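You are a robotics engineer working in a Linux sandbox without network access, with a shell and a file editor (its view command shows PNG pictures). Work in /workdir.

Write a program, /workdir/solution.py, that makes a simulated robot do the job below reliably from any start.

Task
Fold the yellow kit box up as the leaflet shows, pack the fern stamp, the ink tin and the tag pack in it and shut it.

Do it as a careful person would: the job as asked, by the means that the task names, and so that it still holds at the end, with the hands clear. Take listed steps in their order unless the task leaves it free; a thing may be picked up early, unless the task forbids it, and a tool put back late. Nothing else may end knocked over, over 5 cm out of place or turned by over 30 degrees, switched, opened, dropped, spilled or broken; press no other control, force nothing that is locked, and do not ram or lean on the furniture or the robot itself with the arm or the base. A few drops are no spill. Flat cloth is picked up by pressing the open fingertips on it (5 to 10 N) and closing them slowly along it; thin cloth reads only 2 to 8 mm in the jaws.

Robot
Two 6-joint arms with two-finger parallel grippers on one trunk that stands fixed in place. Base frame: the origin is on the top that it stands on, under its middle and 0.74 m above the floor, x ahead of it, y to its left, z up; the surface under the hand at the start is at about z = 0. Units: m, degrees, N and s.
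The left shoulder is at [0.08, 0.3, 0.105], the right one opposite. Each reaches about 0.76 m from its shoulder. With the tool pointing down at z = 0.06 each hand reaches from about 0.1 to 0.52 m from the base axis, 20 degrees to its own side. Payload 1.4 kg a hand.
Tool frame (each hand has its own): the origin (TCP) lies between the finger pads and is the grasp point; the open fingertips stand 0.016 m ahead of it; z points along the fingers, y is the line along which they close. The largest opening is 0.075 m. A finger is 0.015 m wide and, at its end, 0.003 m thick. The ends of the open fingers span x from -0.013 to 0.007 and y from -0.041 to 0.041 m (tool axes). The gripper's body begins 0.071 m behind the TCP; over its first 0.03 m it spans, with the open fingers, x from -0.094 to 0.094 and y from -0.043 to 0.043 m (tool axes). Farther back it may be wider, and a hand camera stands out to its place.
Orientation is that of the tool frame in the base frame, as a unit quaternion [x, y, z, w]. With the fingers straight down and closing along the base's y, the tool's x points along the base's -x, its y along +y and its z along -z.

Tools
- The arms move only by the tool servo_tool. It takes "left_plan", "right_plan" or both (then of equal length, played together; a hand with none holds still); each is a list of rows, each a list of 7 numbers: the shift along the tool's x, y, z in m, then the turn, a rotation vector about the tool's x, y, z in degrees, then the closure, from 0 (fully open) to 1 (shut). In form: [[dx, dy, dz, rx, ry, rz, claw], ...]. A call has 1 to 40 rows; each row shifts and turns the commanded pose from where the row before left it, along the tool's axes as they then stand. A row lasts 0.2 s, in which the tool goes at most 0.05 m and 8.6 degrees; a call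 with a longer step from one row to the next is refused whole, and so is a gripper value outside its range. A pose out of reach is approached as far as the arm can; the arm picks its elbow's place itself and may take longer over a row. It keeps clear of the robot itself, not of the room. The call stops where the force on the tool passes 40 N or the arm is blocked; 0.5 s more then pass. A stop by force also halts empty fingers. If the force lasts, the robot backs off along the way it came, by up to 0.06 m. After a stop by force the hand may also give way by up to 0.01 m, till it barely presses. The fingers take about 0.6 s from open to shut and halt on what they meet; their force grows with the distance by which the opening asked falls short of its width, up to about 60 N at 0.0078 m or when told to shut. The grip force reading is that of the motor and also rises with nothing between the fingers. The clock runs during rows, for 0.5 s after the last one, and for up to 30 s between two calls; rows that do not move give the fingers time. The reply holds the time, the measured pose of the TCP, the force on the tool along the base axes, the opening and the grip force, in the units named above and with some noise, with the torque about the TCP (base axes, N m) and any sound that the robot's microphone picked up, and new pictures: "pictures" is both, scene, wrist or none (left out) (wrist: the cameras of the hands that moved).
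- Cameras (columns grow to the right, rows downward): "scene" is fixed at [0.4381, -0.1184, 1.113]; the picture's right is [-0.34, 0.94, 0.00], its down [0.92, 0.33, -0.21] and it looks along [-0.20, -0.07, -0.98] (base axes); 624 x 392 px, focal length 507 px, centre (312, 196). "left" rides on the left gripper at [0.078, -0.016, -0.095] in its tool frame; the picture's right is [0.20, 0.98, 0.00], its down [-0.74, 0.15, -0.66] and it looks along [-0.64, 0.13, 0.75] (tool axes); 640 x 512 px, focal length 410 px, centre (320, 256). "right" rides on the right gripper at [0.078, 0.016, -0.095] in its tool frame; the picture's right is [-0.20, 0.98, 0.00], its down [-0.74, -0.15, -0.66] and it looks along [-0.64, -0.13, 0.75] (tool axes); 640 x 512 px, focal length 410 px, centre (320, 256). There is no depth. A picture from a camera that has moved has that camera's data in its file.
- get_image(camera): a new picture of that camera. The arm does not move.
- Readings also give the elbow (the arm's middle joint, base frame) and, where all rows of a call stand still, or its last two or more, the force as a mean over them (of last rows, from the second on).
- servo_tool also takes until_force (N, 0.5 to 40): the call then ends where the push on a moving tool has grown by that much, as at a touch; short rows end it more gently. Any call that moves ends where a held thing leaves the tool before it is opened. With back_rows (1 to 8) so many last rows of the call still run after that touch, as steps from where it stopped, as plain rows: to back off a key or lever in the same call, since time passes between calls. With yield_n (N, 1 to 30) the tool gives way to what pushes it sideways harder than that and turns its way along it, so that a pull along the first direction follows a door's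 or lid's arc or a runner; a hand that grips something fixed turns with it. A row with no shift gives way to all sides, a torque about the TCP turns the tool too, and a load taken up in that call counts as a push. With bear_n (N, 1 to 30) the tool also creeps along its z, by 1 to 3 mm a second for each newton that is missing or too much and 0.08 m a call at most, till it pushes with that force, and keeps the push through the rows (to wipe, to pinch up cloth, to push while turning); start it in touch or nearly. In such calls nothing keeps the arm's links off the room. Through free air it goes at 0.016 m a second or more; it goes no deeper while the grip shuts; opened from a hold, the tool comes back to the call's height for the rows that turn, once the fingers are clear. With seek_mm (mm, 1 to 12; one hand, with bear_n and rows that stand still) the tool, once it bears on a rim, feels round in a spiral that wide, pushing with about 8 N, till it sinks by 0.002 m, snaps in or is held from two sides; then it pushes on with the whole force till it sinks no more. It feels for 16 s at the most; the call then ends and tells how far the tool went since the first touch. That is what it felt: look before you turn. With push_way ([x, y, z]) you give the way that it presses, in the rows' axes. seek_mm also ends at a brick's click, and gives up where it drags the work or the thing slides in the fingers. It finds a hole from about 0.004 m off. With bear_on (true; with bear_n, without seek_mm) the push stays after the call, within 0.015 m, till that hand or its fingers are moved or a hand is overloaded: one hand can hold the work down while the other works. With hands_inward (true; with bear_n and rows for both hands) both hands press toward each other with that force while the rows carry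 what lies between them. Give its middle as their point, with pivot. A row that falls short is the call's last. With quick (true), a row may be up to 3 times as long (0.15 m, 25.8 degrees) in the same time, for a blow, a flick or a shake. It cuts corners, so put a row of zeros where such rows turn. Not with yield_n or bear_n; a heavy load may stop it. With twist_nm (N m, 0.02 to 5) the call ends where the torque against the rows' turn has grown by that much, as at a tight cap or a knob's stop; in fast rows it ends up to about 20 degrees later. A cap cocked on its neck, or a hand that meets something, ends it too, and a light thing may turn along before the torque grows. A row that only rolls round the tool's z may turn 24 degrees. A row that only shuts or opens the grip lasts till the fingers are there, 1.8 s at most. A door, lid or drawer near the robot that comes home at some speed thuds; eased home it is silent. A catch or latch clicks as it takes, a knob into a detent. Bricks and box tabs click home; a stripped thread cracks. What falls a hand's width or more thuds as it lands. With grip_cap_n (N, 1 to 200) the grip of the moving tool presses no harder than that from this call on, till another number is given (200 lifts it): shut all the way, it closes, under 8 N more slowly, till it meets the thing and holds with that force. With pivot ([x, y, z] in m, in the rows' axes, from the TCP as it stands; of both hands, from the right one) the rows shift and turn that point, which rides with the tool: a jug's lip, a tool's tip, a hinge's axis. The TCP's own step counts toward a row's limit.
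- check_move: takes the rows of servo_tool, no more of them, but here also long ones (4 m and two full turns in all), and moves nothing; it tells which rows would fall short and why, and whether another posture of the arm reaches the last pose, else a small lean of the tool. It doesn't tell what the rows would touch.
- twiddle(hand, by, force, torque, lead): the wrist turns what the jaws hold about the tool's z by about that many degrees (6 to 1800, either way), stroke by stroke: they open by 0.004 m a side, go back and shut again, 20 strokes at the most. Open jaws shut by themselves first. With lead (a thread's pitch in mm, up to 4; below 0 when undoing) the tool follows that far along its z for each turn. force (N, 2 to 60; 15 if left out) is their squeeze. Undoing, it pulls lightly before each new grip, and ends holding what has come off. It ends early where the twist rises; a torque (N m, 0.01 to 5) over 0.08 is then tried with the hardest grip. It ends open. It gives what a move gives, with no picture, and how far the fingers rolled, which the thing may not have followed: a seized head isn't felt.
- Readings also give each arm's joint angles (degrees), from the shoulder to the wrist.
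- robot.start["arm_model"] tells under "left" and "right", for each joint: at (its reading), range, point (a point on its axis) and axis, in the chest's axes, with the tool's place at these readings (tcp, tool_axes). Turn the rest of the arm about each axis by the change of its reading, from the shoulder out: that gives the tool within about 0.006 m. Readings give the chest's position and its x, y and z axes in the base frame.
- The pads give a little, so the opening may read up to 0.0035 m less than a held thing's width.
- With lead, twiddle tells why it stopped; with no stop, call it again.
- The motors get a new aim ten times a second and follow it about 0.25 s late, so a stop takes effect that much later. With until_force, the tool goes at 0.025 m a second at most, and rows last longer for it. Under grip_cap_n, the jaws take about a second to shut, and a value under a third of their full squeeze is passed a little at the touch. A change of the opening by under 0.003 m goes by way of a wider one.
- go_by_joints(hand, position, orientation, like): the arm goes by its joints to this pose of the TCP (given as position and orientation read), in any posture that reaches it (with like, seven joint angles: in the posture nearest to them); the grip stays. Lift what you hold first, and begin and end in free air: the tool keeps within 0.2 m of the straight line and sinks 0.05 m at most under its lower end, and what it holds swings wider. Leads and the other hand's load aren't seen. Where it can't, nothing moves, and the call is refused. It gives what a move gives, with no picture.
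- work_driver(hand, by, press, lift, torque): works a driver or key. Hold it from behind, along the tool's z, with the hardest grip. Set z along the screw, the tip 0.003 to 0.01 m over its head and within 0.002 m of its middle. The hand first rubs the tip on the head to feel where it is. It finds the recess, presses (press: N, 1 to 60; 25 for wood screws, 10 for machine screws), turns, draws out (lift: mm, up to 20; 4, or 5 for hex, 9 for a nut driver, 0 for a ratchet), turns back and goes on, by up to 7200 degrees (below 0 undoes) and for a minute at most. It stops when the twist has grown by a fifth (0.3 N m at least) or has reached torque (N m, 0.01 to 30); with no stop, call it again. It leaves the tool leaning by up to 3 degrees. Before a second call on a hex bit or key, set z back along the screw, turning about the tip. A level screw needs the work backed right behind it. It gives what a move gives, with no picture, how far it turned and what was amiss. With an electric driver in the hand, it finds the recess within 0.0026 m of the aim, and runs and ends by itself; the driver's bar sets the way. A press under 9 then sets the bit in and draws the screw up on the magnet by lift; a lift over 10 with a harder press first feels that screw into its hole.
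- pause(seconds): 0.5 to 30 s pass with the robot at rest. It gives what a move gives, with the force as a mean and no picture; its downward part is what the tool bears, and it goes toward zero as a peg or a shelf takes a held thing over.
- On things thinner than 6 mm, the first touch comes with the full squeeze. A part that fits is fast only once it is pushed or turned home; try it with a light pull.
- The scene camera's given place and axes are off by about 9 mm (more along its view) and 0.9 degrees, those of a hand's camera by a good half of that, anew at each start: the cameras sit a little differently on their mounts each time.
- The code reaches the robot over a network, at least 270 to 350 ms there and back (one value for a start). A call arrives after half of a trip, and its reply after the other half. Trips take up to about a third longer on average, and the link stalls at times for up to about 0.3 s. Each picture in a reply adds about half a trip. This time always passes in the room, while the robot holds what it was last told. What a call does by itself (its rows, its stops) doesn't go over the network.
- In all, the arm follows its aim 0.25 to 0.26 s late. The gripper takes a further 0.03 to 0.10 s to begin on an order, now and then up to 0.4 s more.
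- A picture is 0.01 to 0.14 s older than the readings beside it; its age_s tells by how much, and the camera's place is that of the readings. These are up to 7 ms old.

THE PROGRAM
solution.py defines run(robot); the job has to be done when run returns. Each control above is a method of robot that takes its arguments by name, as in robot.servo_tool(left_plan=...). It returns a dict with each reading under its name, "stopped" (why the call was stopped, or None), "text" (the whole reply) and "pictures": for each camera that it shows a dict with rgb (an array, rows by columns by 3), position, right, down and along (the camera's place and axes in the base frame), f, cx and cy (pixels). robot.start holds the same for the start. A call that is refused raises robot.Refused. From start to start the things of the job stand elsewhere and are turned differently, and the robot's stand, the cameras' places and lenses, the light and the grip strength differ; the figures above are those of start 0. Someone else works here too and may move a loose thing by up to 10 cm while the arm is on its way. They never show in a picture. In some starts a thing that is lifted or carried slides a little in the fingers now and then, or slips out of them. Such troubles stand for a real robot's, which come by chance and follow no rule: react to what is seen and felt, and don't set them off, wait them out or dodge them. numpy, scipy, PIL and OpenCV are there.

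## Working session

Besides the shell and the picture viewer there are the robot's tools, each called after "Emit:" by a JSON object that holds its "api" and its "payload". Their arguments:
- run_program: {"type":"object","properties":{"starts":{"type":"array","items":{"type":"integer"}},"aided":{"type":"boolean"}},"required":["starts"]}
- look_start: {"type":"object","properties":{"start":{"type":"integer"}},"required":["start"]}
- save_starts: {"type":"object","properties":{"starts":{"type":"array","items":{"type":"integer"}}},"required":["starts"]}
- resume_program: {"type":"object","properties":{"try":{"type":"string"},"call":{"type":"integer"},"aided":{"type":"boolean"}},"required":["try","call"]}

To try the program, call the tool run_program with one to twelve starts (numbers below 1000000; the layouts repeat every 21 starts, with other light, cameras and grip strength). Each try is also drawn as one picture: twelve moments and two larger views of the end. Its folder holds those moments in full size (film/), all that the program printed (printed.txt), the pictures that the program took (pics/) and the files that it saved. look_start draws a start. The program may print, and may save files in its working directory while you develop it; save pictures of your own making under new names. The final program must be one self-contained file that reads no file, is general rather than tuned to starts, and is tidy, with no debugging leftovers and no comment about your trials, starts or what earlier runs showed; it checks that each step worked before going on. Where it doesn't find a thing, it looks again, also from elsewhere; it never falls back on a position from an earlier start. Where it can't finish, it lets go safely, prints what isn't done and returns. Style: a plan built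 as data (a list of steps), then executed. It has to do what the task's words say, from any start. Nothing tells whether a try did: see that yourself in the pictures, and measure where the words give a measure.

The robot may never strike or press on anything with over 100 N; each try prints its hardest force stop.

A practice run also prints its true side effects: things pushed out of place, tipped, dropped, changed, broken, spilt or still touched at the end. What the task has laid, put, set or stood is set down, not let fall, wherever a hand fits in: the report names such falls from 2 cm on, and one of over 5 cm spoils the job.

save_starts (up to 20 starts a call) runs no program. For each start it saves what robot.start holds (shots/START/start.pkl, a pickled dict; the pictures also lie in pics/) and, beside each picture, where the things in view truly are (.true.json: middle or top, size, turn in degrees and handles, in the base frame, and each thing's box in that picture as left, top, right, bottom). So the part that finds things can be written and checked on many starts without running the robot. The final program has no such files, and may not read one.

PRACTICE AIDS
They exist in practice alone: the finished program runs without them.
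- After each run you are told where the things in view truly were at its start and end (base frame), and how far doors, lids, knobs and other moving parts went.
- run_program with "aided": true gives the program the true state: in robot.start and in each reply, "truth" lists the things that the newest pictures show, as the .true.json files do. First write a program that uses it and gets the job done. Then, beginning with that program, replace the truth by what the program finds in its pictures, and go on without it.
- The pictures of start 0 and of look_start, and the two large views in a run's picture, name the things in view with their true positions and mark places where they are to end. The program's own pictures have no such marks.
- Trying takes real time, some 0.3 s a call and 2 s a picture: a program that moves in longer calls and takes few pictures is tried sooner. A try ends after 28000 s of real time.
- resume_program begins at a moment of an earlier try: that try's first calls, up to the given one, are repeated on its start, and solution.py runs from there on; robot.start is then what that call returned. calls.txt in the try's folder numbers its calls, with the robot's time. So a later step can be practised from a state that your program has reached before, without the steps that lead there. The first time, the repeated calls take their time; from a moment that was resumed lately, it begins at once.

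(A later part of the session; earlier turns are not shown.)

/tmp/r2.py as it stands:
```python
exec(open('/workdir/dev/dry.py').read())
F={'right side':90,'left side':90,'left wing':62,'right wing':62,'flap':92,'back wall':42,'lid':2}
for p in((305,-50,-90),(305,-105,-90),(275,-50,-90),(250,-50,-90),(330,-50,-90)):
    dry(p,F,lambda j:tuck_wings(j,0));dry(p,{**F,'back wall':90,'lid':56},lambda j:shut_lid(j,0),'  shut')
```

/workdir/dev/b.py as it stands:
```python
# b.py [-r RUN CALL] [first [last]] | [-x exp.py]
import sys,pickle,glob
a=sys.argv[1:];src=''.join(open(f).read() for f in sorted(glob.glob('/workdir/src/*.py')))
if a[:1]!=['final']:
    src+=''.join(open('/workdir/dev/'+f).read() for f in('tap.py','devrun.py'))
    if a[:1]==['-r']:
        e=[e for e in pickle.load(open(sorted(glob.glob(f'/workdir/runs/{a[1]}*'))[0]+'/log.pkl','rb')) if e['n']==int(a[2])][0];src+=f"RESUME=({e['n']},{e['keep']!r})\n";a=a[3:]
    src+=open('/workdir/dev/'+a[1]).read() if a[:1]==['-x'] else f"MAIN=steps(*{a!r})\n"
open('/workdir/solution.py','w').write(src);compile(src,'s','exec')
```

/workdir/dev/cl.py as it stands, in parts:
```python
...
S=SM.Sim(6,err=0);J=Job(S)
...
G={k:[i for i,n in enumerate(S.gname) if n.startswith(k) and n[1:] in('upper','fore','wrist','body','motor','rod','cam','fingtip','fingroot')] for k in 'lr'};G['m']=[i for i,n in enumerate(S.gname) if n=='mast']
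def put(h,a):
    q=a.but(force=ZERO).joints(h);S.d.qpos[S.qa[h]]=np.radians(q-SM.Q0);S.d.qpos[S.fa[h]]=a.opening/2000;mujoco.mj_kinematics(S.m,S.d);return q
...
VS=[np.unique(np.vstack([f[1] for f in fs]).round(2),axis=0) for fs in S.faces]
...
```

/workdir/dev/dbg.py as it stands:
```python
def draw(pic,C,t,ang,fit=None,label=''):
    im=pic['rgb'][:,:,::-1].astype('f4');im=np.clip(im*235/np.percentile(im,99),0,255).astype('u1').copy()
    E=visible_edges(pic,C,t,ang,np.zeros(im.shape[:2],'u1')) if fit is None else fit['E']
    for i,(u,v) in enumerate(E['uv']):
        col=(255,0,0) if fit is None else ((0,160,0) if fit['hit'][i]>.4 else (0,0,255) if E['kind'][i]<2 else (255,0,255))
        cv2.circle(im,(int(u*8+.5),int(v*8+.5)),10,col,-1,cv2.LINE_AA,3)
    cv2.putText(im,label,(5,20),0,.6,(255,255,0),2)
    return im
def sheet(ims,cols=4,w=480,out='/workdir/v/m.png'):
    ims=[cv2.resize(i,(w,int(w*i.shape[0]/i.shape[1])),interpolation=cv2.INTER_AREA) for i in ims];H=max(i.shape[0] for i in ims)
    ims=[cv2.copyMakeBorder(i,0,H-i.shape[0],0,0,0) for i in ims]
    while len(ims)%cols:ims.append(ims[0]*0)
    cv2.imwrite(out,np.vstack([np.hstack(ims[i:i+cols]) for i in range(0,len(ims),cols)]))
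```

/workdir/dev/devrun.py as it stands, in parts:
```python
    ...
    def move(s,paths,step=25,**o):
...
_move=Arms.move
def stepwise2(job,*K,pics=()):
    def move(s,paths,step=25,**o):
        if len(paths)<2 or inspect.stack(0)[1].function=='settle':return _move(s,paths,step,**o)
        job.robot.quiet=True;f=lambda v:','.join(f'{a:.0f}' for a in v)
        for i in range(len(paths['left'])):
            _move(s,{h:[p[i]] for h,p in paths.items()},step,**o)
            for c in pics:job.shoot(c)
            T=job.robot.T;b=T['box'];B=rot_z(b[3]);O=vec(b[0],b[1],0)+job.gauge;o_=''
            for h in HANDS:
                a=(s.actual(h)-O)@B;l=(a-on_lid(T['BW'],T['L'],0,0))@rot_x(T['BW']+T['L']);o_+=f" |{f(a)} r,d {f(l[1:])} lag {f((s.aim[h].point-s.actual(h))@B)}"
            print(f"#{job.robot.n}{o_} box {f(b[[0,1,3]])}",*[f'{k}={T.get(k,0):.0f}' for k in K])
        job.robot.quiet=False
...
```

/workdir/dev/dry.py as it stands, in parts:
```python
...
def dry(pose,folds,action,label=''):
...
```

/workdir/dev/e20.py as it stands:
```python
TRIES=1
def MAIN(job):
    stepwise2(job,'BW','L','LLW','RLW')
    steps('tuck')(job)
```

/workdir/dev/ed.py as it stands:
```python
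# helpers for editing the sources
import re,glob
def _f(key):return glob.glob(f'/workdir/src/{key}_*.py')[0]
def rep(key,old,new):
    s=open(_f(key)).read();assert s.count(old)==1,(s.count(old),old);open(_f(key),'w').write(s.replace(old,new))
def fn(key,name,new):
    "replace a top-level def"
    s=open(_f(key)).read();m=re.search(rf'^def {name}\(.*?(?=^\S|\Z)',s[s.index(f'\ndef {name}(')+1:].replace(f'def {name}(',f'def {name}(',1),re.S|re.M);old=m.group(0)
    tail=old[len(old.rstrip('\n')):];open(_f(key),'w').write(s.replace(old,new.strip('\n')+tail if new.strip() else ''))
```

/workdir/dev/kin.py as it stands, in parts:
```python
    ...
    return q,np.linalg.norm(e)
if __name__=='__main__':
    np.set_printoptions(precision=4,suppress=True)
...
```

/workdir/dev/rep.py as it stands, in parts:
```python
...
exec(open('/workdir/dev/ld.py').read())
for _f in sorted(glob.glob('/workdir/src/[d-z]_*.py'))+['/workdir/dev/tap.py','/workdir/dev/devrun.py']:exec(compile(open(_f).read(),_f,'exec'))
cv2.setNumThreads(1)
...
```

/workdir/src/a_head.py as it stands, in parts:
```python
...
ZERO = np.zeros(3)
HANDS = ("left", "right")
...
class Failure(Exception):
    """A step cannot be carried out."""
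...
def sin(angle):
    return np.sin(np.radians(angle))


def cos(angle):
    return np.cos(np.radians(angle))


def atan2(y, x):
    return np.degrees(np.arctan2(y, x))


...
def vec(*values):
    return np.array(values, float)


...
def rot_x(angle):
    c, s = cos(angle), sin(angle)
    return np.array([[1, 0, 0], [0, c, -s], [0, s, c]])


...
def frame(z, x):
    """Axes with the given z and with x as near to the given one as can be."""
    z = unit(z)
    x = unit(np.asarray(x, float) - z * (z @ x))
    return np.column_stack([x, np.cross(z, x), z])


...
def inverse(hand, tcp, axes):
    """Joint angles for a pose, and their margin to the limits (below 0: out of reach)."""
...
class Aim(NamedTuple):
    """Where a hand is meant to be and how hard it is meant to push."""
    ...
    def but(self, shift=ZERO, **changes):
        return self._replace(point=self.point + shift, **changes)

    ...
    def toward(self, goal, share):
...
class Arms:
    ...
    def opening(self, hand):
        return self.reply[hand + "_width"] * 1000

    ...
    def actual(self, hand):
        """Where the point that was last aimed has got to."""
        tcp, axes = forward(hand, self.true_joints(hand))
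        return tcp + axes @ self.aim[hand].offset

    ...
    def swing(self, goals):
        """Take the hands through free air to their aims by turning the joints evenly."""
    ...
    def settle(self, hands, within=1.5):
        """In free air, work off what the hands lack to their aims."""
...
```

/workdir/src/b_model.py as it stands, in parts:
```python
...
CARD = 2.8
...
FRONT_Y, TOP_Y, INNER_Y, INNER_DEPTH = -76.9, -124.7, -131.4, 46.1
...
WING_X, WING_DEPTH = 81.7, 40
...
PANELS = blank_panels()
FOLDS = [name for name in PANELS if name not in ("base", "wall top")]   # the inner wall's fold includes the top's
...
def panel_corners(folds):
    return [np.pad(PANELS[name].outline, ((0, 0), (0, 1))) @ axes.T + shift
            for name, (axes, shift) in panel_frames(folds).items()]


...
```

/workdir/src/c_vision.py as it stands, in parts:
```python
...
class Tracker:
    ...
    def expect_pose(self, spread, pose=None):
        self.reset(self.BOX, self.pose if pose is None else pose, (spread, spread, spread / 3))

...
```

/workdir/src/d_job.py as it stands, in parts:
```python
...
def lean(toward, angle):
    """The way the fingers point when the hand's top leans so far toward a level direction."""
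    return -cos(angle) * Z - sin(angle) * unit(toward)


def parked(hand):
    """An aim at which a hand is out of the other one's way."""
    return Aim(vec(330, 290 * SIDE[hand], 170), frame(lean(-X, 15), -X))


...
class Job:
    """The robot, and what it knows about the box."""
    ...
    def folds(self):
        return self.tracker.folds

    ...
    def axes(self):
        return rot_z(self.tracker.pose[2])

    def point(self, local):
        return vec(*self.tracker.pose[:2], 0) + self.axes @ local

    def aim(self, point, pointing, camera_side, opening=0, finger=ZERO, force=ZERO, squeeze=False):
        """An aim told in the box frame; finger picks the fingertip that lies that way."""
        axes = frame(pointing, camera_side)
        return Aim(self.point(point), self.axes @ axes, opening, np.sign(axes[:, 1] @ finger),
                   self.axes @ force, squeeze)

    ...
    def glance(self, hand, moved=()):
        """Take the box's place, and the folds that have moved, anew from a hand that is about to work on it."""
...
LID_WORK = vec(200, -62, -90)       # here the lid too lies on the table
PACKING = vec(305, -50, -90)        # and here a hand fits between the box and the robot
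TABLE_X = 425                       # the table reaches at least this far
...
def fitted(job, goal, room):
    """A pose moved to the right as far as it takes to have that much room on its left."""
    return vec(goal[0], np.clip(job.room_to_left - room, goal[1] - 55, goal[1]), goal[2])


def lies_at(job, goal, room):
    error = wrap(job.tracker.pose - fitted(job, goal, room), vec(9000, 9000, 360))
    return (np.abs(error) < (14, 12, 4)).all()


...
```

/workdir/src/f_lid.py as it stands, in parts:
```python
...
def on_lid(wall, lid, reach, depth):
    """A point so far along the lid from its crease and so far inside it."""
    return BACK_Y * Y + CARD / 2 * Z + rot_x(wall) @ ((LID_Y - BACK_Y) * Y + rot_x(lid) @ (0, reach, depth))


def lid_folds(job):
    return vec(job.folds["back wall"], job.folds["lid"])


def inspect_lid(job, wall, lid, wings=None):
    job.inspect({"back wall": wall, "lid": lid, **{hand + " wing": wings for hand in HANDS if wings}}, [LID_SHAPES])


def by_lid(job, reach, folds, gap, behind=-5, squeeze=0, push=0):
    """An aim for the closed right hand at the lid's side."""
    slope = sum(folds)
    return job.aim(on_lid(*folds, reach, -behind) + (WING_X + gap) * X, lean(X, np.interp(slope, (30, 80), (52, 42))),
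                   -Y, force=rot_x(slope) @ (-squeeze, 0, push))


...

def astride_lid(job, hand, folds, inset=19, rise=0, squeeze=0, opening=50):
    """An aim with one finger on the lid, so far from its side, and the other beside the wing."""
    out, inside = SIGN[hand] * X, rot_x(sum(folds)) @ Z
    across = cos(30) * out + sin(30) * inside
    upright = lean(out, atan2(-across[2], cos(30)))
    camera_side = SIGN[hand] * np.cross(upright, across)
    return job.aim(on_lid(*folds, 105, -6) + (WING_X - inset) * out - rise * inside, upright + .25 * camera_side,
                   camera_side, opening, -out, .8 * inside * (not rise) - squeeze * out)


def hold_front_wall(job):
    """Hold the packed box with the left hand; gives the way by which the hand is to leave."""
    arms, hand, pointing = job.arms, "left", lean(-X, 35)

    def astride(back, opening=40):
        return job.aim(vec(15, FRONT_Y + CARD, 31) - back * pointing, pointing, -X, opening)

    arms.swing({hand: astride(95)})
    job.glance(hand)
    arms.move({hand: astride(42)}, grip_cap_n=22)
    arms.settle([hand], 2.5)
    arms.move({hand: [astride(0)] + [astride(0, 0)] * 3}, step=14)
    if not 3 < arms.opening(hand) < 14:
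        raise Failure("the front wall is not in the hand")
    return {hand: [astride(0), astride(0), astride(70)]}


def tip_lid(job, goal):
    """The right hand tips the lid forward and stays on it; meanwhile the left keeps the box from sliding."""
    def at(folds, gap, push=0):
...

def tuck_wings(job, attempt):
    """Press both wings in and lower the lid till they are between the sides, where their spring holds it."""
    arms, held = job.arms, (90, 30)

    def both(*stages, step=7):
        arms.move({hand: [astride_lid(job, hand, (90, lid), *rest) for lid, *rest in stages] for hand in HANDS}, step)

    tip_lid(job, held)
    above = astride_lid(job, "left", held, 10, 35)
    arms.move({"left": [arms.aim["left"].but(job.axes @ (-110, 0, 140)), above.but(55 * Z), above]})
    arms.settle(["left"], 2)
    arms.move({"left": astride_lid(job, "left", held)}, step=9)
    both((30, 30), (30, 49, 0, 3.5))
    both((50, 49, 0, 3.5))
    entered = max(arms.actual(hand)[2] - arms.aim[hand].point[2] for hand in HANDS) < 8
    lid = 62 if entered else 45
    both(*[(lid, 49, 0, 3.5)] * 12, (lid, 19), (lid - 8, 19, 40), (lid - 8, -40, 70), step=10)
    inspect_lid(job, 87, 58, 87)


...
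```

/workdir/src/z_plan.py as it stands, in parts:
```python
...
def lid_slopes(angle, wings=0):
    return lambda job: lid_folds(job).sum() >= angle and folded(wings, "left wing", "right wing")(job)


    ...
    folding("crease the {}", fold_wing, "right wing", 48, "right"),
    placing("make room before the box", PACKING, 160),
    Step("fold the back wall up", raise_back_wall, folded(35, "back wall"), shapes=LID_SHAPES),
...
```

```bash
cd /workdir; cat > /tmp/e.py <<'E'
exec(open('/workdir/dev/ed.py').read())
fn('f','astride_lid','''def astride_lid(job, lid, gap, squeeze=0, rise=0, opening=58):
    """An aim for the right hand with one finger on the lid and the other so far from its side, by the wing."""
    inside = rot_x(90 + lid) @ Z
    across = cos(30) * X + sin(30) * inside
    upright = lean(X, atan2(-across[2], across[0]))
    camera_side = np.cross(upright, across)
    return job.aim(on_lid(90, lid, 105, -6 - rise) + (WING_X + gap - 48) * X, upright + .25 * camera_side,
                   camera_side, opening, -X, .8 * inside * (not rise) - squeeze * X)


def across_wing(job, lid, gap, squeeze=0, rise=0):
    """An aim for the closed left hand across the free edge of its wing."""
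    return job.aim(on_lid(90, lid, 100, 46) - (WING_X + gap) * X + rise * Z, lean(-X, 33), -Y, force=squeeze * X)
''')
fn('f','tip_lid','''def tip_lid(job, lid):
    """The right hand tips the lid forward and stays on it; meanwhile the left holds the box."""
    def at(folds, gap, push=0):
        reach, behind = (np.interp(folds[0], (45, 85), span) for span in ((55, 105), (20, 8)))
        return by_lid(job, reach, folds, gap, behind, push=push)

    arms, start = job.arms, lid_folds(job)
    away = hold_front_wall(job)
    arms.swing({"right": job.aim((190, 0, 150), lean(X, 30), -Y)})
    arms.swing({"right": at(start, 50).but(60 * Z)})
    job.glance("right")
    arms.move({"right": [at(start, 40), at(start, 16)]})
    arms.settle(["right"], 2)
    way = [*np.linspace(start, (90, start[1]), 7), (90, max(start[1], 18))]
    arms.move({"right": [at(start, -18)] + [at(folds, -18, folds[0] / 100) for folds in way]
               + [astride_lid(job, 30, 29, opening=0)] + [astride_lid(job, lid, 29)] * 12}, step=7)
    arms.move(away)
''')
fn('f','tuck_wings','''def tuck_wings(job, attempt):
    """Press both wings in and lower the lid till they are between the sides, where their spring holds it."""
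    def both(*stages, step=7):
        arms.move({"left": [across_wing(job, *stage) for stage in stages],
                   "right": [astride_lid(job, *stage) for stage in stages]}, step)

    arms, ajar, squeeze = job.arms, 36, 5.5 + attempt / 2
    tip_lid(job, ajar)
    arms.move({"left": [across_wing(job, ajar, 75, rise=20), across_wing(job, ajar, 32)]})
    arms.settle(["left"], 2)
    both((ajar, 17), *[(ajar, 0, squeeze)] * 3)
    both((50, 0, squeeze))
    entered = arms.actual("right")[2] - arms.aim["right"].point[2] < 8
    lid = 62 if entered else 45
    both(*[(lid, 0, squeeze)] * 12, (lid, 25), (lid - 8, 29, 0, 40), (lid - 8, 85, 0, 60), step=10)
    inspect_lid(job, 87, 58, 87)
''')
rep('f','''        raise Failure("the front wall is not in the hand")
''','''        raise Failure("the front wall is not in the hand")
    if not lies_at(job, *PACKING):
        job.tracker.expect_pose(8, fitted(job, *PACKING))
        arms.move({hand: astride(0, 0)}, step=10)
        job.glance("scene")
''')
rep('d','PACKING = vec(305, -50, -90)        # and here','PACKING = vec(305, -50, -90), 160   # and here')
rep('z','PACKING, 160)','*PACKING)')
E
python3 /tmp/e.py; python3 /tmp/r2.py | grep -v shut
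python3 - <<'E'
s=open('/workdir/dev/devrun.py').read()
s=s.replace("""        for i in range(len(paths['left'])):
            _move(s,{h:[p[i]] for h,p in paths.items()},step,**o)
""","""        L=paths['left'];same=lambda i:i+1<len(L) and np.allclose(L[i].point,L[i+1].point) and np.allclose(L[i].force,L[i+1].force);i0=0
        for i in range(len(L)):
            if same(i):continue
            _move(s,{h:p[i0:i+1] for h,p in paths.items()},step,**o);i0=i+1
""")
open('/workdir/dev/devrun.py','w').write(s)
E
python3 dev/b.py -r 077_start10 613 -x e20.py
```

```text
 (305, -50, -90) hold_front_wall arms 31 lwrist-rfingroot; tip_lid arms 41 lbody-rfingtip; both leanr -8 
 (305, -105, -90) hold_front_wall arms 31 lwrist-rfingroot; tip_lid arms 41 lbody-rfingtip; both leanr -8 
 (275, -50, -90) hold_front_wall arms 31 lwrist-rfingroot; tip_lid arms 41 lbody-rfingtip; both leanr -8 
 (250, -50, -90) hold_front_wall arms 31 lwrist-rfingroot; tip_lid arms 41 lbody-rfingtip; both leanr -8 
 (330, -50, -90) hold_front_wall arms 31 lwrist-rfingroot; tip_lid arms 41 lbody-rfingtip; both leanr -8 
```

```bash
cd /workdir; cat > /tmp/e.py <<'E'
exec(open('/workdir/dev/ed.py').read())
rep('f','''    away = hold_front_wall(job)
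    arms.swing({"right": job.aim((190, 0, 150), lean(X, 30), -Y)})
''','''    arms.swing({"right": parked("right")})
    away = hold_front_wall(job)
''')
E
python3 /tmp/e.py; python3 /tmp/r2.py | grep -v shut; python3 dev/b.py -r 077_start10 613 -x e20.py
```

```text
 (305, -50, -90) tip_lid arms 41 lbody-rfingtip; both leanr -8 
 (305, -105, -90) tip_lid arms 41 lbody-rfingtip; both leanr -8 
 (275, -50, -90) tip_lid arms 41 lbody-rfingtip; both leanr -8 
 (250, -50, -90) tip_lid arms 41 lbody-rfingtip; both leanr -8 
 (330, -50, -90) tip_lid arms 41 lbody-rfingtip; both leanr -8 
```

Emit:
{"api": "resume_program", "payload": {"try": "077_start10", "call": 613, "aided": true}}

```text
start 10: the program ran to its end; ended at 1304 s after 32 calls; force stops 0; side effects: none; picture: runs/088_start10/film.png
truly, at the start (base frame, m): yellow kit box middle [0.278, -0.139, 0.002], turned -22.0 degrees; fern stamp middle [0.402, -0.389, 0.015], turned 90.0 degrees; yellow kit box inside top [0.279, -0.138, 0.003], turned -22.0 degrees; ink tin middle [0.314, -0.389, 0.015], turned 90.0 degrees; tag pack middle [0.226, -0.389, 0.015], turned 90.0 degrees; yellow t-shirt middle [0.3, 0.284, 0.032], its own corners (two of the hem, then the upper outer ends) [[0.332, 0.262, 0.001], [0.332, 0.282, 0.003], [0.284, 0.374, 0.001], [0.364, 0.222, 0.006]], the middle of its top edge [0.189, 0.25, 0.004], 21% lying open; yellow kit box right front ear middle [0.342, -0.276, 0.002], turned to -0.0 degrees (shut 90.0, open 0.0); yellow kit box right side middle [0.381, -0.181, 0.002], turned to 0.0 degrees (shut 90.0, open 0.0); goods board middle [0.314, -0.389, 0.003], turned 90.0 degrees; yellow kit box lid flap middle [0.387, 0.126, 0.002], turned to 0.0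 degrees (shut 90.0, open 0.0); yellow kit box front wall middle [0.24, -0.233, 0.002], turned to -0.0 degrees (shut 90.0, open 0.0); yellow kit box wall top middle [0.23, -0.258, 0.002], turned to -0.0 degrees (shut 90.0, open 0.0); yellow kit box inner wall middle [0.22, -0.283, 0.002], turned to 0.0 degrees (shut 90.0, open 0.0); yellow kit box right back ear middle [0.419, -0.088, 0.002], turned to 0.0 degrees (shut 90.0, open 0.0); orange t-shirt middle [0.325, -0.544, 0.032], its own corners (two of the hem, then the upper outer ends) [[0.293, -0.522, 0.001], [0.293, -0.542, 0.003], [0.341, -0.634, 0.001], [0.261, -0.482, 0.006]], the middle of its top edge [0.436, -0.51, 0.004], 21% lying open; yellow kit box left lid wing middle [0.261, 0.083, 0.002], turned to 0.0 degrees (shut 90.0, open 0.0)
truly, at the end (base frame, m): yellow kit box middle [0.211, -0.007, 0.002], turned -129.0 degrees; fern stamp middle [0.243, 0.017, 0.012], turned 50.0 degrees; yellow kit box inside top [0.212, -0.009, 0.003], turned -129.0 degrees; ink tin middle [0.217, -0.055, 0.012], turned 51.0 degrees; tag pack middle [0.175, -0.018, 0.012], turned 50.0 degrees; yellow kit box right lid wing middle [0.258, -0.162, 0.108], turned to 62.6 degrees (shut 90.0, open 0.0); yellow kit box lid flap middle [0.34, -0.113, 0.17], turned to 85.2 degrees (shut 90.0, open 0.0); yellow kit box lid middle [0.325, -0.1, 0.097], turned to 14.0 degrees (shut 90.0, open 0.0); yellow kit box left front ear middle [0.191, 0.083, 0.026], turned to 89.6 degrees (shut 90.0, open 0.0); yellow kit box right back ear middle [0.231, -0.1, 0.025], turned to 88.4 degrees (shut 90.0, open 0.0); yellow kit box left side middle [0.266, 0.06, 0.026], turned to 89.6 degrees (shut 90.0, open 0.0); yellow kit box wall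 top middle [0.154, 0.039, 0.049], turned to 91.3 degrees (shut 90.0, open 0.0); yellow kit box right side middle [0.156, -0.074, 0.026], turned to 90.3 degrees (shut 90.0, open 0.0); yellow t-shirt middle [0.3, 0.284, 0.032], its own corners (two of the hem, then the upper outer ends) [[0.332, 0.262, 0.001], [0.332, 0.282, 0.003], [0.284, 0.374, 0.001], [0.364, 0.222, 0.006]], the middle of its top edge [0.189, 0.25, 0.004], 21% lying open; yellow kit box front wall middle [0.152, 0.041, 0.026], turned to 89.4 degrees (shut 90.0, open 0.0); yellow kit box inner wall middle [0.157, 0.037, 0.026], turned to 87.8 degrees (shut 90.0, open 0.0)
truly, parts that move: yellow kit box right front ear turns from 90 (shut) to 0 (open) degrees: -0 at the start, -0 to -0 on the way, -0 at the end; yellow kit box right side turns from 90 (shut) to 0 (open) degrees: 0 at the start, 0 to 90.3 on the way, 90.3 at the end; yellow kit box lid flap turns from 90 (shut) to 0 (open) degrees: 0 at the start, 0 to 96.9 on the way, 85.2 at the end; yellow kit box front wall turns from 90 (shut) to 0 (open) degrees: -0 at the start, -0 to 89.6 on the way, 89.4 at the end; yellow kit box wall top turns from 90 (shut) to 0 (open) degrees: -0 at the start, -0 to 92.8 on the way, 91.3 at the end; yellow kit box inner wall turns from 90 (shut) to 0 (open) degrees: 0 at the start, 0 to 87.8 on the way, 87.8 at the end; yellow kit box right back ear turns from 90 (shut) to 0 (open) degrees: 0 at the start, 0 to 90.1 on the way, 88.4 at the end; yellow kit box left lid wing turns from 90 (shut) to 0 (open) degrees: 0 at the start, 0 to 70.2 on the way, 69.3 at the end
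```

```bash
cd /workdir; ./o | cut -c1-250
```

```text
runs/088_start10
== @613 tuck the wings in [0m]
   @616 see1 0.89 -5.2,-5.6,0.9
#621 hold_front_wall t1251 lF-1,0,0 w9  stamp=285,-5,12,91,0  
#622 hold_front_wall t1253 lF0,1,-1 w9  stamp=314,-4,12,90,0 tin=339,-76,12,90,0 pack=284,-75,12,89,0 box=306,-44,2,-90,0  
#629 tip_lid t1269 rF0,1,0 w0  stamp=312,-3,12,90,0 tin=337,-75,12,90,0 pack=282,-73,12,89,0 box=304,-43,2,-90,0 BW=91 L=20 RBE=90  
#630 tip_lid t1276 rF2,1,0 w58  L=32  
#631 tip_lid t1278 lF0,-2,0 w40  stamp=291,2,12,70,0 tin=288,-74,12,69,0 pack=238,-54,12,70,0 box=270,-32,2,-110,0 BW=78 L=20 LF=83 WT=91  
#632 tuck_wings t1282 lF0,0,1 w0  stamp=289,4,12,68,0 tin=284,-72,12,68,0 pack=235,-50,12,68,0 box=266,-29,2,-112,0 BW=76 LF=85  
#634 |-90,-13,102 r,d 63,95 lag 1,2,2 |37,84,136 r,d 87,-5 lag -2,-2,3 box 263,-28,-113 BW=76 L=20 LLW=69 RLW=63
#635 |-58,26,112 r,d 61,72 lag -15,-9,-8 |-6,105,141 r,d 95,-5 lag 13,4,-2 box 235,-13,-121 BW=68 L=18 LLW=70 RLW=63
#636 |-60,27,89 r,d 41,67 lag -14,-12,-10 |-7,100,125 r,d 78,-6 lag 12,4,-3 box 222,-11,-125 BW=70 L=18 LLW=70 RLW=63
#637 |-60,32,65 r,d 16,62 lag -14,-12,-9 |-4,100,105 r,d 58,-5 lag 11,3,-0 box 213,-7,-127 BW=70 L=18 LLW=69 RLW=63
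#638 |-95,3,55 r,d -13,98 lag -0,1,2 |26,122,99 r,d 59,-7 lag -2,-2,6 box 212,-7,-128 BW=59 L=16 LLW=69 RLW=63
#639 |-98,5,108 r,d 29,116 lag -2,-2,3 |9,151,146 r,d 114,-8 lag -1,-3,3 box 212,-7,-128 BW=54 L=16 LLW=69 RLW=63
#640 |-144,-32,128 r,d 10,168 lag -0,1,4 |48,192,162 r,d 149,-10 lag -3,-1,3 box 212,-7,-128 BW=46 L=14 LLW=69 RLW=63
#641 stand_back t1301 lF1,1,0 w0 rF1,-1,2 w0  stamp=243,17,12,50,0 tin=217,-55,12,51,0 pack=175,-18,12,50,0 box=211,-7,2,-129,0  
   @645 see3 0.11 92.9,-39.4,38.3 BW~36(46) L~54(14) LF~96(85) LLW~87(69) RLW~87(63)
   @645 see3 0.11 92.9,-39.4,38.3 BW~36(46) L~54(14) LF~96(85) LLW~68 RLW~61
   @645 see3 0.15 98.0,-95.0,17.3 BW~84(46) L~36(14) LF~96(85) LLW~87(69) RLW~87(63)
   @645 see3 0.87 -1.3,-3.9,-0.6 BW~43(46) L~16 LF~96(85) LLW~68 RLW~62
NOT DONE tuck the wings in
== @645 end t=1302.3
```

```bash
cd /workdir; grep -n -E "'(body|motor|rod|cam|wrist|fingtip|fingroot)'|\"(body|motor|rod|cam|wrist|fingtip|fingroot)|}(body|motor|rod|cam|wrist|fing)" dev/sim.py | cut -c1-420 | head; sed -n 1,75p src/b_model.py
```

```text
41:            fing=''.join(f'<body name="{h}f{k}" gravcomp="1"><joint name="{h}f{k}" type="slide" axis="0 {1-2*k} 0" range="0 .0378" damping="30" armature=".3" solreflimit=".004 1"/>{I(.05,(0,0,-40))}'+''.join(mesh(p,f'{h[0]}fing{"tip" if j<3 else "root"}',A) for j,p in enumerate(P[6*k:6*k+6]))+'</body>' for k in(0,1))
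45:<body pos=".245 0 .06" gravcomp="1">{J(3,"0 1 0")}{I(.3,(40,0,0))}{mesh(rod((74,0,0),(74,0,50),33),h[0]+"wrist",A)}
48:<body name="{h}" pos=".1663 0 -.044" euler="0 90 0" gravcomp="1">{I(.01,(0,0,0))}{"".join(mesh(p,h[0]+n,A) for n,p in zip(("body","motor","rod","cam"),P[12:]))}{fing}</body></body></body></body></body></body></body>'''
157:                for nm,pt in(('cam',(98,-16*SIDE[h],-105)),('fin',(-94,0,-70))):
162:        s.step(.26);r=s.reply({'both':['scene',*P],'scene':['scene'],'wrist':list(P)}.get(pictures,[]));s.step(.16);s.t+=.24;return r

# ---------------------------------------------------------------- shapes

CARD = 2.8
SIDE_X, SIDE_DEPTH = 86.8, 47.9
EAR_Y = 73.4
FRONT_Y, TOP_Y, INNER_Y, INNER_DEPTH = -76.9, -124.7, -131.4, 46.1
BACK_Y, LID_Y, FLAP_Y, FLAP_DEPTH = 76, 124.6, 267.7, 39
WING_X, WING_DEPTH = 81.7, 40
SLOTS = [[(a, -73), (a, -67.5), (b, -67.5), (b, -73)] for a, b in ((29, 66), (-66, -29))]
SIGN = {"left": -1, "right": 1}     # along the box's x


class Panel(NamedTuple):
    parent: str
    crease: tuple       # a point of its crease in the flat blank
    axis: tuple         # it folds up about this
    outline: list


def blank_panels():
    def mirrored(*half):
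        return list(half) + [(-x, y) for x, y in reversed(half)]

    panels = {
        "base": Panel("", (0, 0), (1, 0), mirrored((SIDE_X, FRONT_Y), (SIDE_X, BACK_Y))),
        "front wall": Panel("base", (0, FRONT_Y), (-1, 0), mirrored((88, TOP_Y), (88, FRONT_Y))),
        "wall top": Panel("front wall", (0, TOP_Y), (-1, 0), mirrored((83.5, INNER_Y), (83.5, TOP_Y))),
        "inner wall": Panel("wall top", (0, INNER_Y), (-1, 0), mirrored(
            (30, -177.5), (32, -180.5), (63, -180.5), (65, -177.5), (80, -177.5), (83.5, INNER_Y))),
        "back wall": Panel("base", (0, BACK_Y), (1, 0), mirrored((SIDE_X, BACK_Y), (SIDE_X, LID_Y))),
        "lid": Panel("back wall", (0, LID_Y), (1, 0), mirrored((WING_X, LID_Y), (WING_X, FLAP_Y))),
        "flap": Panel("lid", (0, FLAP_Y), (1, 0), mirrored((78, FLAP_Y), (65, FLAP_Y + FLAP_DEPTH)))}
    for name, sign in SIGN.items():
        def placed(*outline):
            return [(sign * x, y) for x, y in outline][::sign]

        panels[name + " side"] = Panel("base", (sign * SIDE_X, 0), (0, -sign), placed(
            (SIDE_X, -EAR_Y), (134.7, -EAR_Y), (134.7, EAR_Y), (SIDE_X, EAR_Y)))
        panels[name + " front ear"] = Panel(name + " side", (0, -EAR_Y), (-1, 0), placed(
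            (89.5, -132.7), (122, -132.7), (132.7, -113), (132.7, -EAR_Y), (89.5, -EAR_Y)))
        panels[name + " back ear"] = Panel(name + " side", (0, EAR_Y), (1, 0), placed(
            (89.5, EAR_Y), (132.7, EAR_Y), (132.7, 110), (122, 128.2), (89.5, 128.2)))
        panels[name + " wing"] = Panel("lid", (sign * WING_X, 0), (0, -sign), placed(
            (WING_X, 130.5), (93, 134.3), (104.4, 145.6), (114.3, 159.8), (121.7, 176), (121.7, 246),
            (WING_X, 261.5)))
    return panels


PANELS = blank_panels()
FOLDS = [name for name in PANELS if name not in ("base", "wall top")]   # the inner wall's fold includes the top's


def panel_frames(folds):
    """For each panel, the turn and shift that take it from the flat blank to its place."""
    top = min(90, folds["inner wall"])
    angles = {**folds, "wall top": top, "inner wall": folds["inner wall"] - top}
    frames = {"base": (np.eye(3), vec(0, 0, 1.6))}
    for name, panel in PANELS.items():
        if panel.parent:
            angle = angles[name]
            fold = rot_x(panel.axis[0] * angle) if panel.axis[0] else rot_y(panel.axis[1] * angle)
            crease = vec(*panel.crease, 0)
            axes, shift = frames[panel.parent]
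            frames[name] = axes @ fold, shift + axes @ (crease - fold @ crease)
    return frames


def panel_corners(folds):
    return [np.pad(PANELS[name].outline, ((0, 0), (0, 1))) @ axes.T + shift
            for name, (axes, shift) in panel_frames(folds).items()]


def rim_samples(name, spacing=3.5):
    """Rows of point, direction, outward direction and 'is a crease' along a panel's rim."""
```

```bash
cd /workdir; cat > /tmp/r4.py <<'E'
exec(open('/workdir/dev/dry.py').read())
job=Job(S);job.tracker.expect_pose(1,vec(305,-50,-90))
F={**job.folds,'right side':90,'left side':90,'left wing':65,'right wing':62,'flap':94,'back wall':90,'lid':36,'front wall':90,'inner wall':180,**{n:90 for n in FOLDS if 'ear' in n}}
def tobox(h,F,names):
    out=[]
    for n,c in zip(PANELS,panel_corners(F)):
        if n in names:
            lo=((c@job.axes.T+job.point(ZERO))@DIRS.T).min(0)
            out.append(min((round((lo-((VS[i]@S.d.geom_xmat[i].reshape(3,3).T+S.d.geom_xpos[i]*1000)@DIRS.T).max(0)).max()),S.gname[i],n) for i in G[h[0]]))
    return min(out)
if __name__=='__main__':
  a=Aim(vec(300,100,100),frame(-Z,-X),0);put('left',a)
  for i in G['l']:
    v=(VS[i]@S.d.geom_xmat[i].reshape(3,3).T+S.d.geom_xpos[i]*1000-a.point)@a.axes
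    if 'fing' not in S.gname[i]:print(S.gname[i],v.min(0).round(),v.max(0).round())
  for x in(15,-15,-40,-55):
    for l in(35,45,52):
        a=job.aim(vec(x,FRONT_Y+CARD,33),lean(-X,l),-X,40);q,m=inverse('left',a.tcp,a.axes);put('left',a)
        print(x,l,round(m),tobox('left',F,['flap','lid','left wing']),tobox('left',F,['left side']))
E
python3 /tmp/r4.py
```

```text
lupper [ 115.   99. -298.] [271. 235.  35.]
lfore [ -95.  -54. -302.] [ 213.  199. -212.]
lwrist [-123.  -69. -215.] [  -6.   40. -149.]
lbody [ -88.  -48. -101.] [  0.  48. -76.]
lmotor [ -74.  -30. -216.] [ -14.   30. -101.]
lrod [ -20.  -20. -134.] [  75.    4. -118.]
lcam [  70.  -29. -135.] [  98.   -3. -108.]
15 35 60 (-12, 'lbody', 'flap') (36, 'lcam', 'left side')
15 45 49 (-12, 'lbody', 'flap') (26, 'lcam', 'left side')
15 52 42 (-12, 'lbody', 'flap') (27, 'lcam', 'left side')
-15 35 54 (-12, 'lbody', 'flap') (42, 'lfingroot', 'left side')
-15 45 44 (-12, 'lbody', 'flap') (31, 'lfingroot', 'left side')
-15 52 37 (-12, 'lbody', 'flap') (23, 'lfingroot', 'left side')
-40 35 50 (-12, 'lbody', 'flap') (22, 'lfingroot', 'left side')
-40 45 40 (-12, 'lbody', 'flap') (14, 'lfingroot', 'left side')
-40 52 33 (-12, 'lbody', 'flap') (9, 'lfingroot', 'left side')
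-55 35 48 (-12, 'lbody', 'flap') (10, 'lfingtip', 'left side')
-55 45 38 (-12, 'lbody', 'flap') (4, 'lfingtip', 'left side')
-55 52 31 (-10, 'lfingroot', 'flap') (-1, 'lfingtip', 'left side')
```

```bash
cd /workdir; cat > /tmp/e.py <<'E'
exec(open('/workdir/dev/ed.py').read())
fn('f','astride_lid','''def astride_lid(job, lid, gap, squeeze=0, rise=0, opening=58, wall=90, reach=105):
    """An aim for the right hand with one finger on the lid and the other so far from its side, by the wing."""
    inside = rot_x(wall + lid) @ Z
    across = cos(30) * X + sin(30) * inside
    upright = lean(X, atan2(-across[2], across[0]))
    camera_side = np.cross(upright, across)
    return job.aim(on_lid(wall, lid, reach, -6 - rise) + (WING_X + gap - 48) * X, upright + .25 * camera_side,
                   camera_side, opening, -X, inside * (not rise) - squeeze * X)
''')
fn('f','tip_lid','''def tip_lid(job, ajar):
    """The right hand tips the lid forward and stays on it; the left holds the box till the flap comes near it."""
    def at(folds, gap, push=0):
        reach, behind = (np.interp(sum(folds), (45, 90), span) for span in ((55, 115), (20, 10)))
        return by_lid(job, reach, folds, gap, behind, push=push)

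    arms, start = job.arms, lid_folds(job)
    lid = max(19, start[1] + 5)
    over = partial(astride_lid, job, lid, 29, wall=109 - lid, reach=127)
    arms.swing({"right": parked("right")})
    away = hold_front_wall(job)
    arms.swing({"right": at(start, 50).but(60 * Z)})
    job.glance("right")
    arms.move({"right": [at(start, 40), at(start, 16)]})
    arms.settle(["right"], 2)
    way = np.linspace(start, (109 - lid, lid - 3), 8)
    arms.move({"right": [at(start, -18), *[at(folds, -18, folds[0] / 100) for folds in way], over(opening=0), over()]}, step=7)
    arms.move(away)
    arms.move({"right": astride_lid(job, ajar, 29)}, step=3)  # rubbing down the lid keeps the box in its place
''')
E
python3 /tmp/e.py; python3 /tmp/r2.py | grep -v shut; python3 dev/b.py -r 077_start10 613 -x e20.py
```

```text
 (305, -50, -90) tip_lid leanr -9 ; both leanr -8 
 (305, -105, -90) tip_lid leanr -9 ; both leanr -8 
 (275, -50, -90) tip_lid leanr -9 ; both leanr -8 
 (250, -50, -90) tip_lid leanr -9 ; both leanr -8 
 (330, -50, -90) tip_lid leanr -9 ; both leanr -8 
```

Emit:
{"api": "resume_program", "payload": {"try": "077_start10", "call": 613, "aided": true}}

```text
start 10: the program ran to its end; ended at 1390 s after 48 calls; force stops 0; side effects: none; picture: runs/089_start10/film.png
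truly, at the start (base frame, m): yellow kit box middle [0.278, -0.139, 0.002], turned -22.0 degrees; fern stamp middle [0.402, -0.389, 0.015], turned 90.0 degrees; yellow kit box inside top [0.279, -0.138, 0.003], turned -22.0 degrees; ink tin middle [0.314, -0.389, 0.015], turned 90.0 degrees; tag pack middle [0.226, -0.389, 0.015], turned 90.0 degrees; yellow t-shirt middle [0.3, 0.284, 0.032], its own corners (two of the hem, then the upper outer ends) [[0.332, 0.262, 0.001], [0.332, 0.282, 0.003], [0.284, 0.374, 0.001], [0.364, 0.222, 0.006]], the middle of its top edge [0.189, 0.25, 0.004], 21% lying open; yellow kit box right front ear middle [0.342, -0.276, 0.002], turned to -0.0 degrees (shut 90.0, open 0.0); yellow kit box right side middle [0.381, -0.181, 0.002], turned to 0.0 degrees (shut 90.0, open 0.0); goods board middle [0.314, -0.389, 0.003], turned 90.0 degrees; yellow kit box lid flap middle [0.387, 0.126, 0.002], turned to 0.0 degrees (shut 90.0, open 0.0); yellow kit box front wall middle [0.24, -0.233, 0.002], turned to -0.0 degrees (shut 90.0, open 0.0); yellow kit box wall top middle [0.23, -0.258, 0.002], turned to -0.0 degrees (shut 90.0, open 0.0); yellow kit box inner wall middle [0.22, -0.283, 0.002], turned to 0.0 degrees (shut 90.0, open 0.0); yellow kit box right back ear middle [0.419, -0.088, 0.002], turned to 0.0 degrees (shut 90.0, open 0.0); orange t-shirt middle [0.325, -0.544, 0.032], its own corners (two of the hem, then the upper outer ends) [[0.293, -0.522, 0.001], [0.293, -0.542, 0.003], [0.341, -0.634, 0.001], [0.261, -0.482, 0.006]], the middle of its top edge [0.436, -0.51, 0.004], 21% lying open; yellow kit box left lid wing middle [0.261, 0.083, 0.002], turned to 0.0 degrees (shut 90.0, open 0.0)
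truly, at the end (base frame, m): yellow kit box middle [0.168, 0.027, 0.002], turned -142.0 degrees; fern stamp middle [0.204, 0.043, 0.012], turned 39.0 degrees; yellow kit box inside top [0.169, 0.026, 0.003], turned -142.0 degrees; ink tin middle [0.165, -0.023, 0.012], turned 40.0 degrees; tag pack middle [0.13, 0.02, 0.012], turned 39.0 degrees; yellow kit box right lid wing middle [0.192, -0.149, 0.098], turned to 62.5 degrees (shut 90.0, open 0.0); yellow kit box left side middle [0.236, 0.081, 0.026], turned to 89.6 degrees (shut 90.0, open 0.0); yellow kit box lid flap middle [0.29, -0.128, 0.148], turned to 94.6 degrees (shut 90.0, open 0.0); yellow kit box left back ear middle [0.26, 0.007, 0.026], turned to 91.1 degrees (shut 90.0, open 0.0); yellow kit box lid middle [0.269, -0.1, 0.084], turned to 5.2 degrees (shut 90.0, open 0.0); yellow kit box left lid wing middle [0.332, -0.037, 0.098], turned to 68.3 degrees (shut 90.0, open 0.0); yellow kit box back wall middle [0.227, -0.047, 0.017], turned to 40.6 degrees (shut 90.0, open 0.0); yellow kit box right side middle [0.1, -0.026, 0.026], turned to 90.3 degrees (shut 90.0, open 0.0); yellow kit box right back ear middle [0.167, -0.068, 0.025], turned to 88.1 degrees (shut 90.0, open 0.0); yellow t-shirt middle [0.3, 0.284, 0.032], its own corners (two of the hem, then the upper outer ends) [[0.332, 0.262, 0.001], [0.332, 0.282, 0.003], [0.284, 0.374, 0.001], [0.364, 0.222, 0.006]], the middle of its top edge [0.189, 0.25, 0.004], 21% lying open; goods board middle [0.314, -0.389, 0.003], turned 90.0 degrees
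truly, parts that move: yellow kit box right front ear turns from 90 (shut) to 0 (open) degrees: -0 at the start, -0 to -0 on the way, -0 at the end; yellow kit box right side turns from 90 (shut) to 0 (open) degrees: 0 at the start, 0 to 90.3 on the way, 90.3 at the end; yellow kit box lid flap turns from 90 (shut) to 0 (open) degrees: 0 at the start, 0 to 97.6 on the way, 94.6 at the end; yellow kit box front wall turns from 90 (shut) to 0 (open) degrees: -0 at the start, -0 to 89.9 on the way, 89.4 at the end; yellow kit box wall top turns from 90 (shut) to 0 (open) degrees: -0 at the start, -0 to 92.8 on the way, 91.3 at the end; yellow kit box inner wall turns from 90 (shut) to 0 (open) degrees: 0 at the start, 0 to 87.9 on the way, 87.9 at the end; yellow kit box right back ear turns from 90 (shut) to 0 (open) degrees: 0 at the start, 0 to 90.1 on the way, 88.1 at the end; yellow kit box left lid wing turns from 90 (shut) to 0 (open) degrees: 0 at the start, 0 to 71.1 on the way, 68.3 at the end
```

```bash
cd /workdir; ./o | sed -E 's/(stamp|tin|pack)=[^ ]* //g' | cut -c1-250
```

```text
runs/089_start10
== @613 tuck the wings in [0m]
   @616 see1 0.90 -4.6,-5.4,0.9
#619 hold_front_wall t1249 lF0,0,1 w9  box=276,-45,2,-89,0 IW=88  
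#620 hold_front_wall t1250 lF0,0,-1 w9  box=302,-45,2,-90,0  
#627 tip_lid t1267 rF0,0,-1 w0  BW=90 L=14 RBE=90  
#628 tip_lid t1272 rF1,0,0 w58  box=300,-45,2,-90,0 L=16  
#629 tip_lid t1274 lF0,-1,-1 w40  WT=91  
#630 tip_lid t1278 rF1,0,0 w58  box=243,-41,2,-110,0 BW=77 L=11  
#632 |-100,15,104 r,d 46,83 lag 0,3,-1 |30,107,136 r,d 90,-5 lag -2,-3,2 box 233,-31,-110 BW=73 L=10 LLW=69 RLW=63
#633 |-62,51,114 r,d 54,61 lag -14,-5,-10 |-5,127,141 r,d 100,-5 lag 14,5,-3 box 209,-7,-117 BW=66 L=9 LLW=71 RLW=63
#634 |-64,48,93 r,d 34,57 lag -14,-8,-14 |-7,121,124 r,d 81,-7 lag 14,4,-1 box 199,-5,-121 BW=67 L=9 LLW=69 RLW=63
#635 |-65,54,71 r,d 12,49 lag -13,-10,-14 |-9,123,107 r,d 67,-6 lag 13,4,-3 box 189,3,-126 BW=64 L=9 LLW=68 RLW=63
#636 |-99,27,57 r,d -19,75 lag -1,2,-1 |21,145,99 r,d 70,-14 lag -0,-1,6 box 187,3,-127 BW=57 L=8 LLW=68 RLW=63
#637 |-104,24,112 r,d 22,105 lag -0,4,0 |3,174,146 r,d 126,-9 lag 2,-3,3 box 187,3,-127 BW=53 L=7 LLW=68 RLW=63
#638 |-148,-5,131 r,d 2,150 lag -1,-0,1 |43,216,163 r,d 165,-3 lag 0,-1,3 box 187,3,-127 BW=45 L=6 LLW=68 RLW=63
#639 stand_back t1299 lF0,0,0 w0 rF1,0,0 w0  box=163,24,2,-146,0 BW=42  
   @643 see3 0.04 138.0,-70.7,55.6 BW~90(42) L~84(6) LLW~87(68) RLW~87(63)
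   @643 see3 0.03 138.0,-70.7,55.6 BW~90(42) L~72(6) LLW~68 RLW~61
   @643 see3 0.12 77.0,-120.0,34.6 BW~54(42) L~72(6) LLW~87(68) RLW~87(63)
   @643 see3 0.24 29.0,-141.0,73.6 BW~60(42) L~72(6) LLW~68 RLW~61
   @643 see3 0.19 74.0,-135.0,-4.4 BW~87(42) L~58(6) LLW~87(68) RLW~87(63)
   @643 see3 0.08 26.0,156.0,112.6 BW~24(42) L~42(6) LLW~68 RLW~61
   @643 see3 0.19 74.0,-135.0,-4.4 BW~87(42) L~58(6) LLW~87(68) RLW~87(63)
   @643 see3 0.06 35.0,147.0,118.6 BW~18(42) L~36(6) LLW~68 RLW~61
tuck the wings in: the box cannot be made out
   @654 see3 0.05 138.0,-70.7,55.6 BW~90(42) L~90(6) LLW~68 RLW~61
   @654 see3 0.12 77.0,-120.0,34.6 BW~60(42) L~72(6) LLW~68 RLW~61
   @654 see3 0.20 62.0,-114.0,-4.4 BW~60(42) L~66(6) LLW~68 RLW~61
   @654 see3 0.20 59.0,-114.0,-7.4 BW~60(42) L~66(6) LLW~68 RLW~61
#655 stand_aside t1375 lF0,-1,-1 w75 rF1,0,1 w75  box=168,27,2,-142,0  
   @656 see1 0.19 133.0,-73.7,51.6 BW~90(42) L~36(6) LLW~68 RLW~61
   @656 see1 0.28 78.0,-138.0,30.6 BW~90(42) L~36(6) LLW~68 RLW~61
   @656 see1 0.54 85.9,-131.8,-0.1 BW~94(42) L~34(6) LLW~72(68) RLW~61
#657 stand_back t1387 lF1,0,1 w0 rF0,0,1 w0  BW=41 LF=95  
   @661 see3 0.17 85.9,-131.8,-0.1 BW~72(41) L~54(5) LLW~72(68) RLW~61
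   @661 see3 0.17 78.0,-129.0,-9.1 BW~72(41) L~54(5) LLW~72(68) RLW~61
   @661 see3 0.17 78.0,-129.0,-9.1 BW~72(41) L~54(5) LLW~72(68) RLW~61
   @661 see3 0.17 78.0,-129.0,-9.1 BW~72(41) L~54(5) LLW~72(68) RLW~61
tuck the wings in: the box cannot be made out
NOT DONE tuck the wings in
== @661 end t=1388.4
```

```bash
cd /workdir; cat > /tmp/e.py <<'E'
exec(open('/workdir/dev/ed.py').read())
fn('f','hold_front_wall','''def astride_front(job, opening, back=0, tilt=0):
    """An aim for the left hand with a finger on each side of the front wall; tilted, the outer one is a stop."""
    pointing = rot_x(tilt) @ lean(-X, 35)
    return job.aim(vec(20, FRONT_Y + CARD + tilt / 5, 32) - back * pointing, pointing, -X, opening)


def hold_front_wall(job):
    """Take the packed box by its front wall, and back to its place if it has left it."""
    arms, hand = job.arms, "left"
    arms.swing({hand: astride_front(job, 40, 95)})
    job.glance(hand)
    arms.move({hand: astride_front(job, 40, 42)}, grip_cap_n=22)
    arms.settle([hand], 2.5)
    arms.move({hand: [astride_front(job, opening) for opening in (40, 0, 0, 0)]}, step=14)
    if not 3 < arms.opening(hand) < 14:
        raise Failure("the front wall is not in the hand")
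    if not lies_at(job, *PACKING):
        job.tracker.expect_pose(8, fitted(job, *PACKING))
        arms.move({hand: astride_front(job, 0)}, step=10)
        job.glance("scene")
''')
fn('f','astride_lid','''def astride_lid(job, lid, gap, squeeze=0, rise=0, opening=60, wall=90):
    """An aim for the right hand with one finger on the lid and the other so far from its side, by the wing."""
    inside = rot_x(wall + lid) @ Z
    across = cos(30) * X + sin(30) * inside
    upright = lean(X, atan2(-across[2], across[0]))
    camera_side = np.cross(upright, across)
    return job.aim(on_lid(wall, lid, 105, -6 - rise) + (WING_X + gap - 50) * X, upright + .25 * camera_side,
                   camera_side, opening, -X, inside * (not rise) - squeeze * X)
''')
rep('f','((55, 115), (20, 10))','((55, 105), (20, 10))')
rep('f',', wall=109 - lid, reach=127)',', wall=109 - lid)')
rep('f','''    arms.move(away)
    arms.move({"right": astride_lid(job, ajar, 29)}, step=3)  # rubbing down the lid keeps the box in its place
''','''    arms.move({"left": [astride_front(job, 26, 0, tilt) for tilt in (5, 30)]}, step=14)
    arms.move({"right": [astride_lid(job, ajar + 6, 29)] * 15 + [astride_lid(job, ajar, 29)]}, step=6)
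    arms.move({"left": astride_front(job, 26, 70, 30)})
''')
rep('f','    away = hold_front_wall(job)\n','    hold_front_wall(job)\n')
rep('f','''    arms.move({"left": [across_wing(job, ajar, 75, rise=20), across_wing(job, ajar, 32)]})''','''    beside = across_wing(job, ajar, 85, rise=20)
    arms.move({"left": [beside.but(job.axes @ (0, -90, 0)), beside, across_wing(job, ajar, 32)]})''')
E
python3 /tmp/e.py; python3 /tmp/r2.py | grep -v shut; python3 dev/b.py -r 077_start10 613 -x e20.py
cat > /tmp/r5.py <<'E'
__name__='x';exec(open('/tmp/r4.py').read())
beside=across_wing(job,36,85,rise=20)
P_=[astride_front(job,26,0,30),astride_front(job,26,70,30),beside.but(job.axes@(0,-90,0)),beside,across_wing(job,36,32),across_wing(job,36,17)]
put('left',P_[0]);print(tobox('left',{**F,'lid':42},['flap','lid','left wing']))
for a,b in zip(P_,P_[1:]):
    o=[]
    for s in(.25,.5,.75,1):put('left',a.toward(b,s));o.append(tobox('left',F,['flap','lid','left wing','left side']))
    print(min(o))
for L in(36,50,62):
    put('left',across_wing(job,L,0));put('right',astride_lid(job,L,0));G_={**F,'lid':L,'left wing':90,'right wing':90}
    print(L,[tobox(h,G_,[n]) for h in HANDS for n in('flap','lid',h+' wing')])
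E
python3 /tmp/r5.py
```

```text
 (305, -50, -90) tip_lid leanr -5 ; both leanr -8 
 (305, -105, -90) tip_lid leanr -5 ; both leanr -8 
 (275, -50, -90) tip_lid leanr -5 ; both leanr -8 
 (250, -50, -90) tip_lid leanr -5 ; both leanr -8 
 (330, -50, -90) tip_lid leanr -5 ; both leanr -8 
(18, 'lbody', 'flap')
(32, 'lbody', 'flap')
(43, 'lfingroot', 'flap')
(66, 'lfingtip', 'left wing')
(14, 'lfingtip', 'left wing')
(-1, 'lfingtip', 'left wing')
36 [(17, 'lfingroot', 'flap'), (9, 'lfingtip', 'lid'), (-2, 'lfingtip', 'left wing'), (22, 'rfingroot', 'flap'), (0, 'rfingtip', 'lid'), (0, 'rfingtip', 'right wing')]
50 [(17, 'lfingroot', 'flap'), (9, 'lfingtip', 'lid'), (-2, 'lfingtip', 'left wing'), (28, 'rfingtip', 'flap'), (2, 'rfingtip', 'lid'), (1, 'rfingtip', 'right wing')]
62 [(19, 'lfingroot', 'flap'), (8, 'lfingtip', 'lid'), (-2, 'lfingtip', 'left wing'), (32, 'rfingtip', 'flap'), (4, 'rfingtip', 'lid'), (1, 'rfingtip', 'right wing')]
```

```bash
cd /workdir; sed -i 's/job.arms, 36, 5.5 + attempt \/ 2/job.arms, 36, 7 + attempt \/ 2/' src/f_lid.py; python3 dev/b.py -r 077_start10 613 -x e20.py
```

```text
(no output)
```

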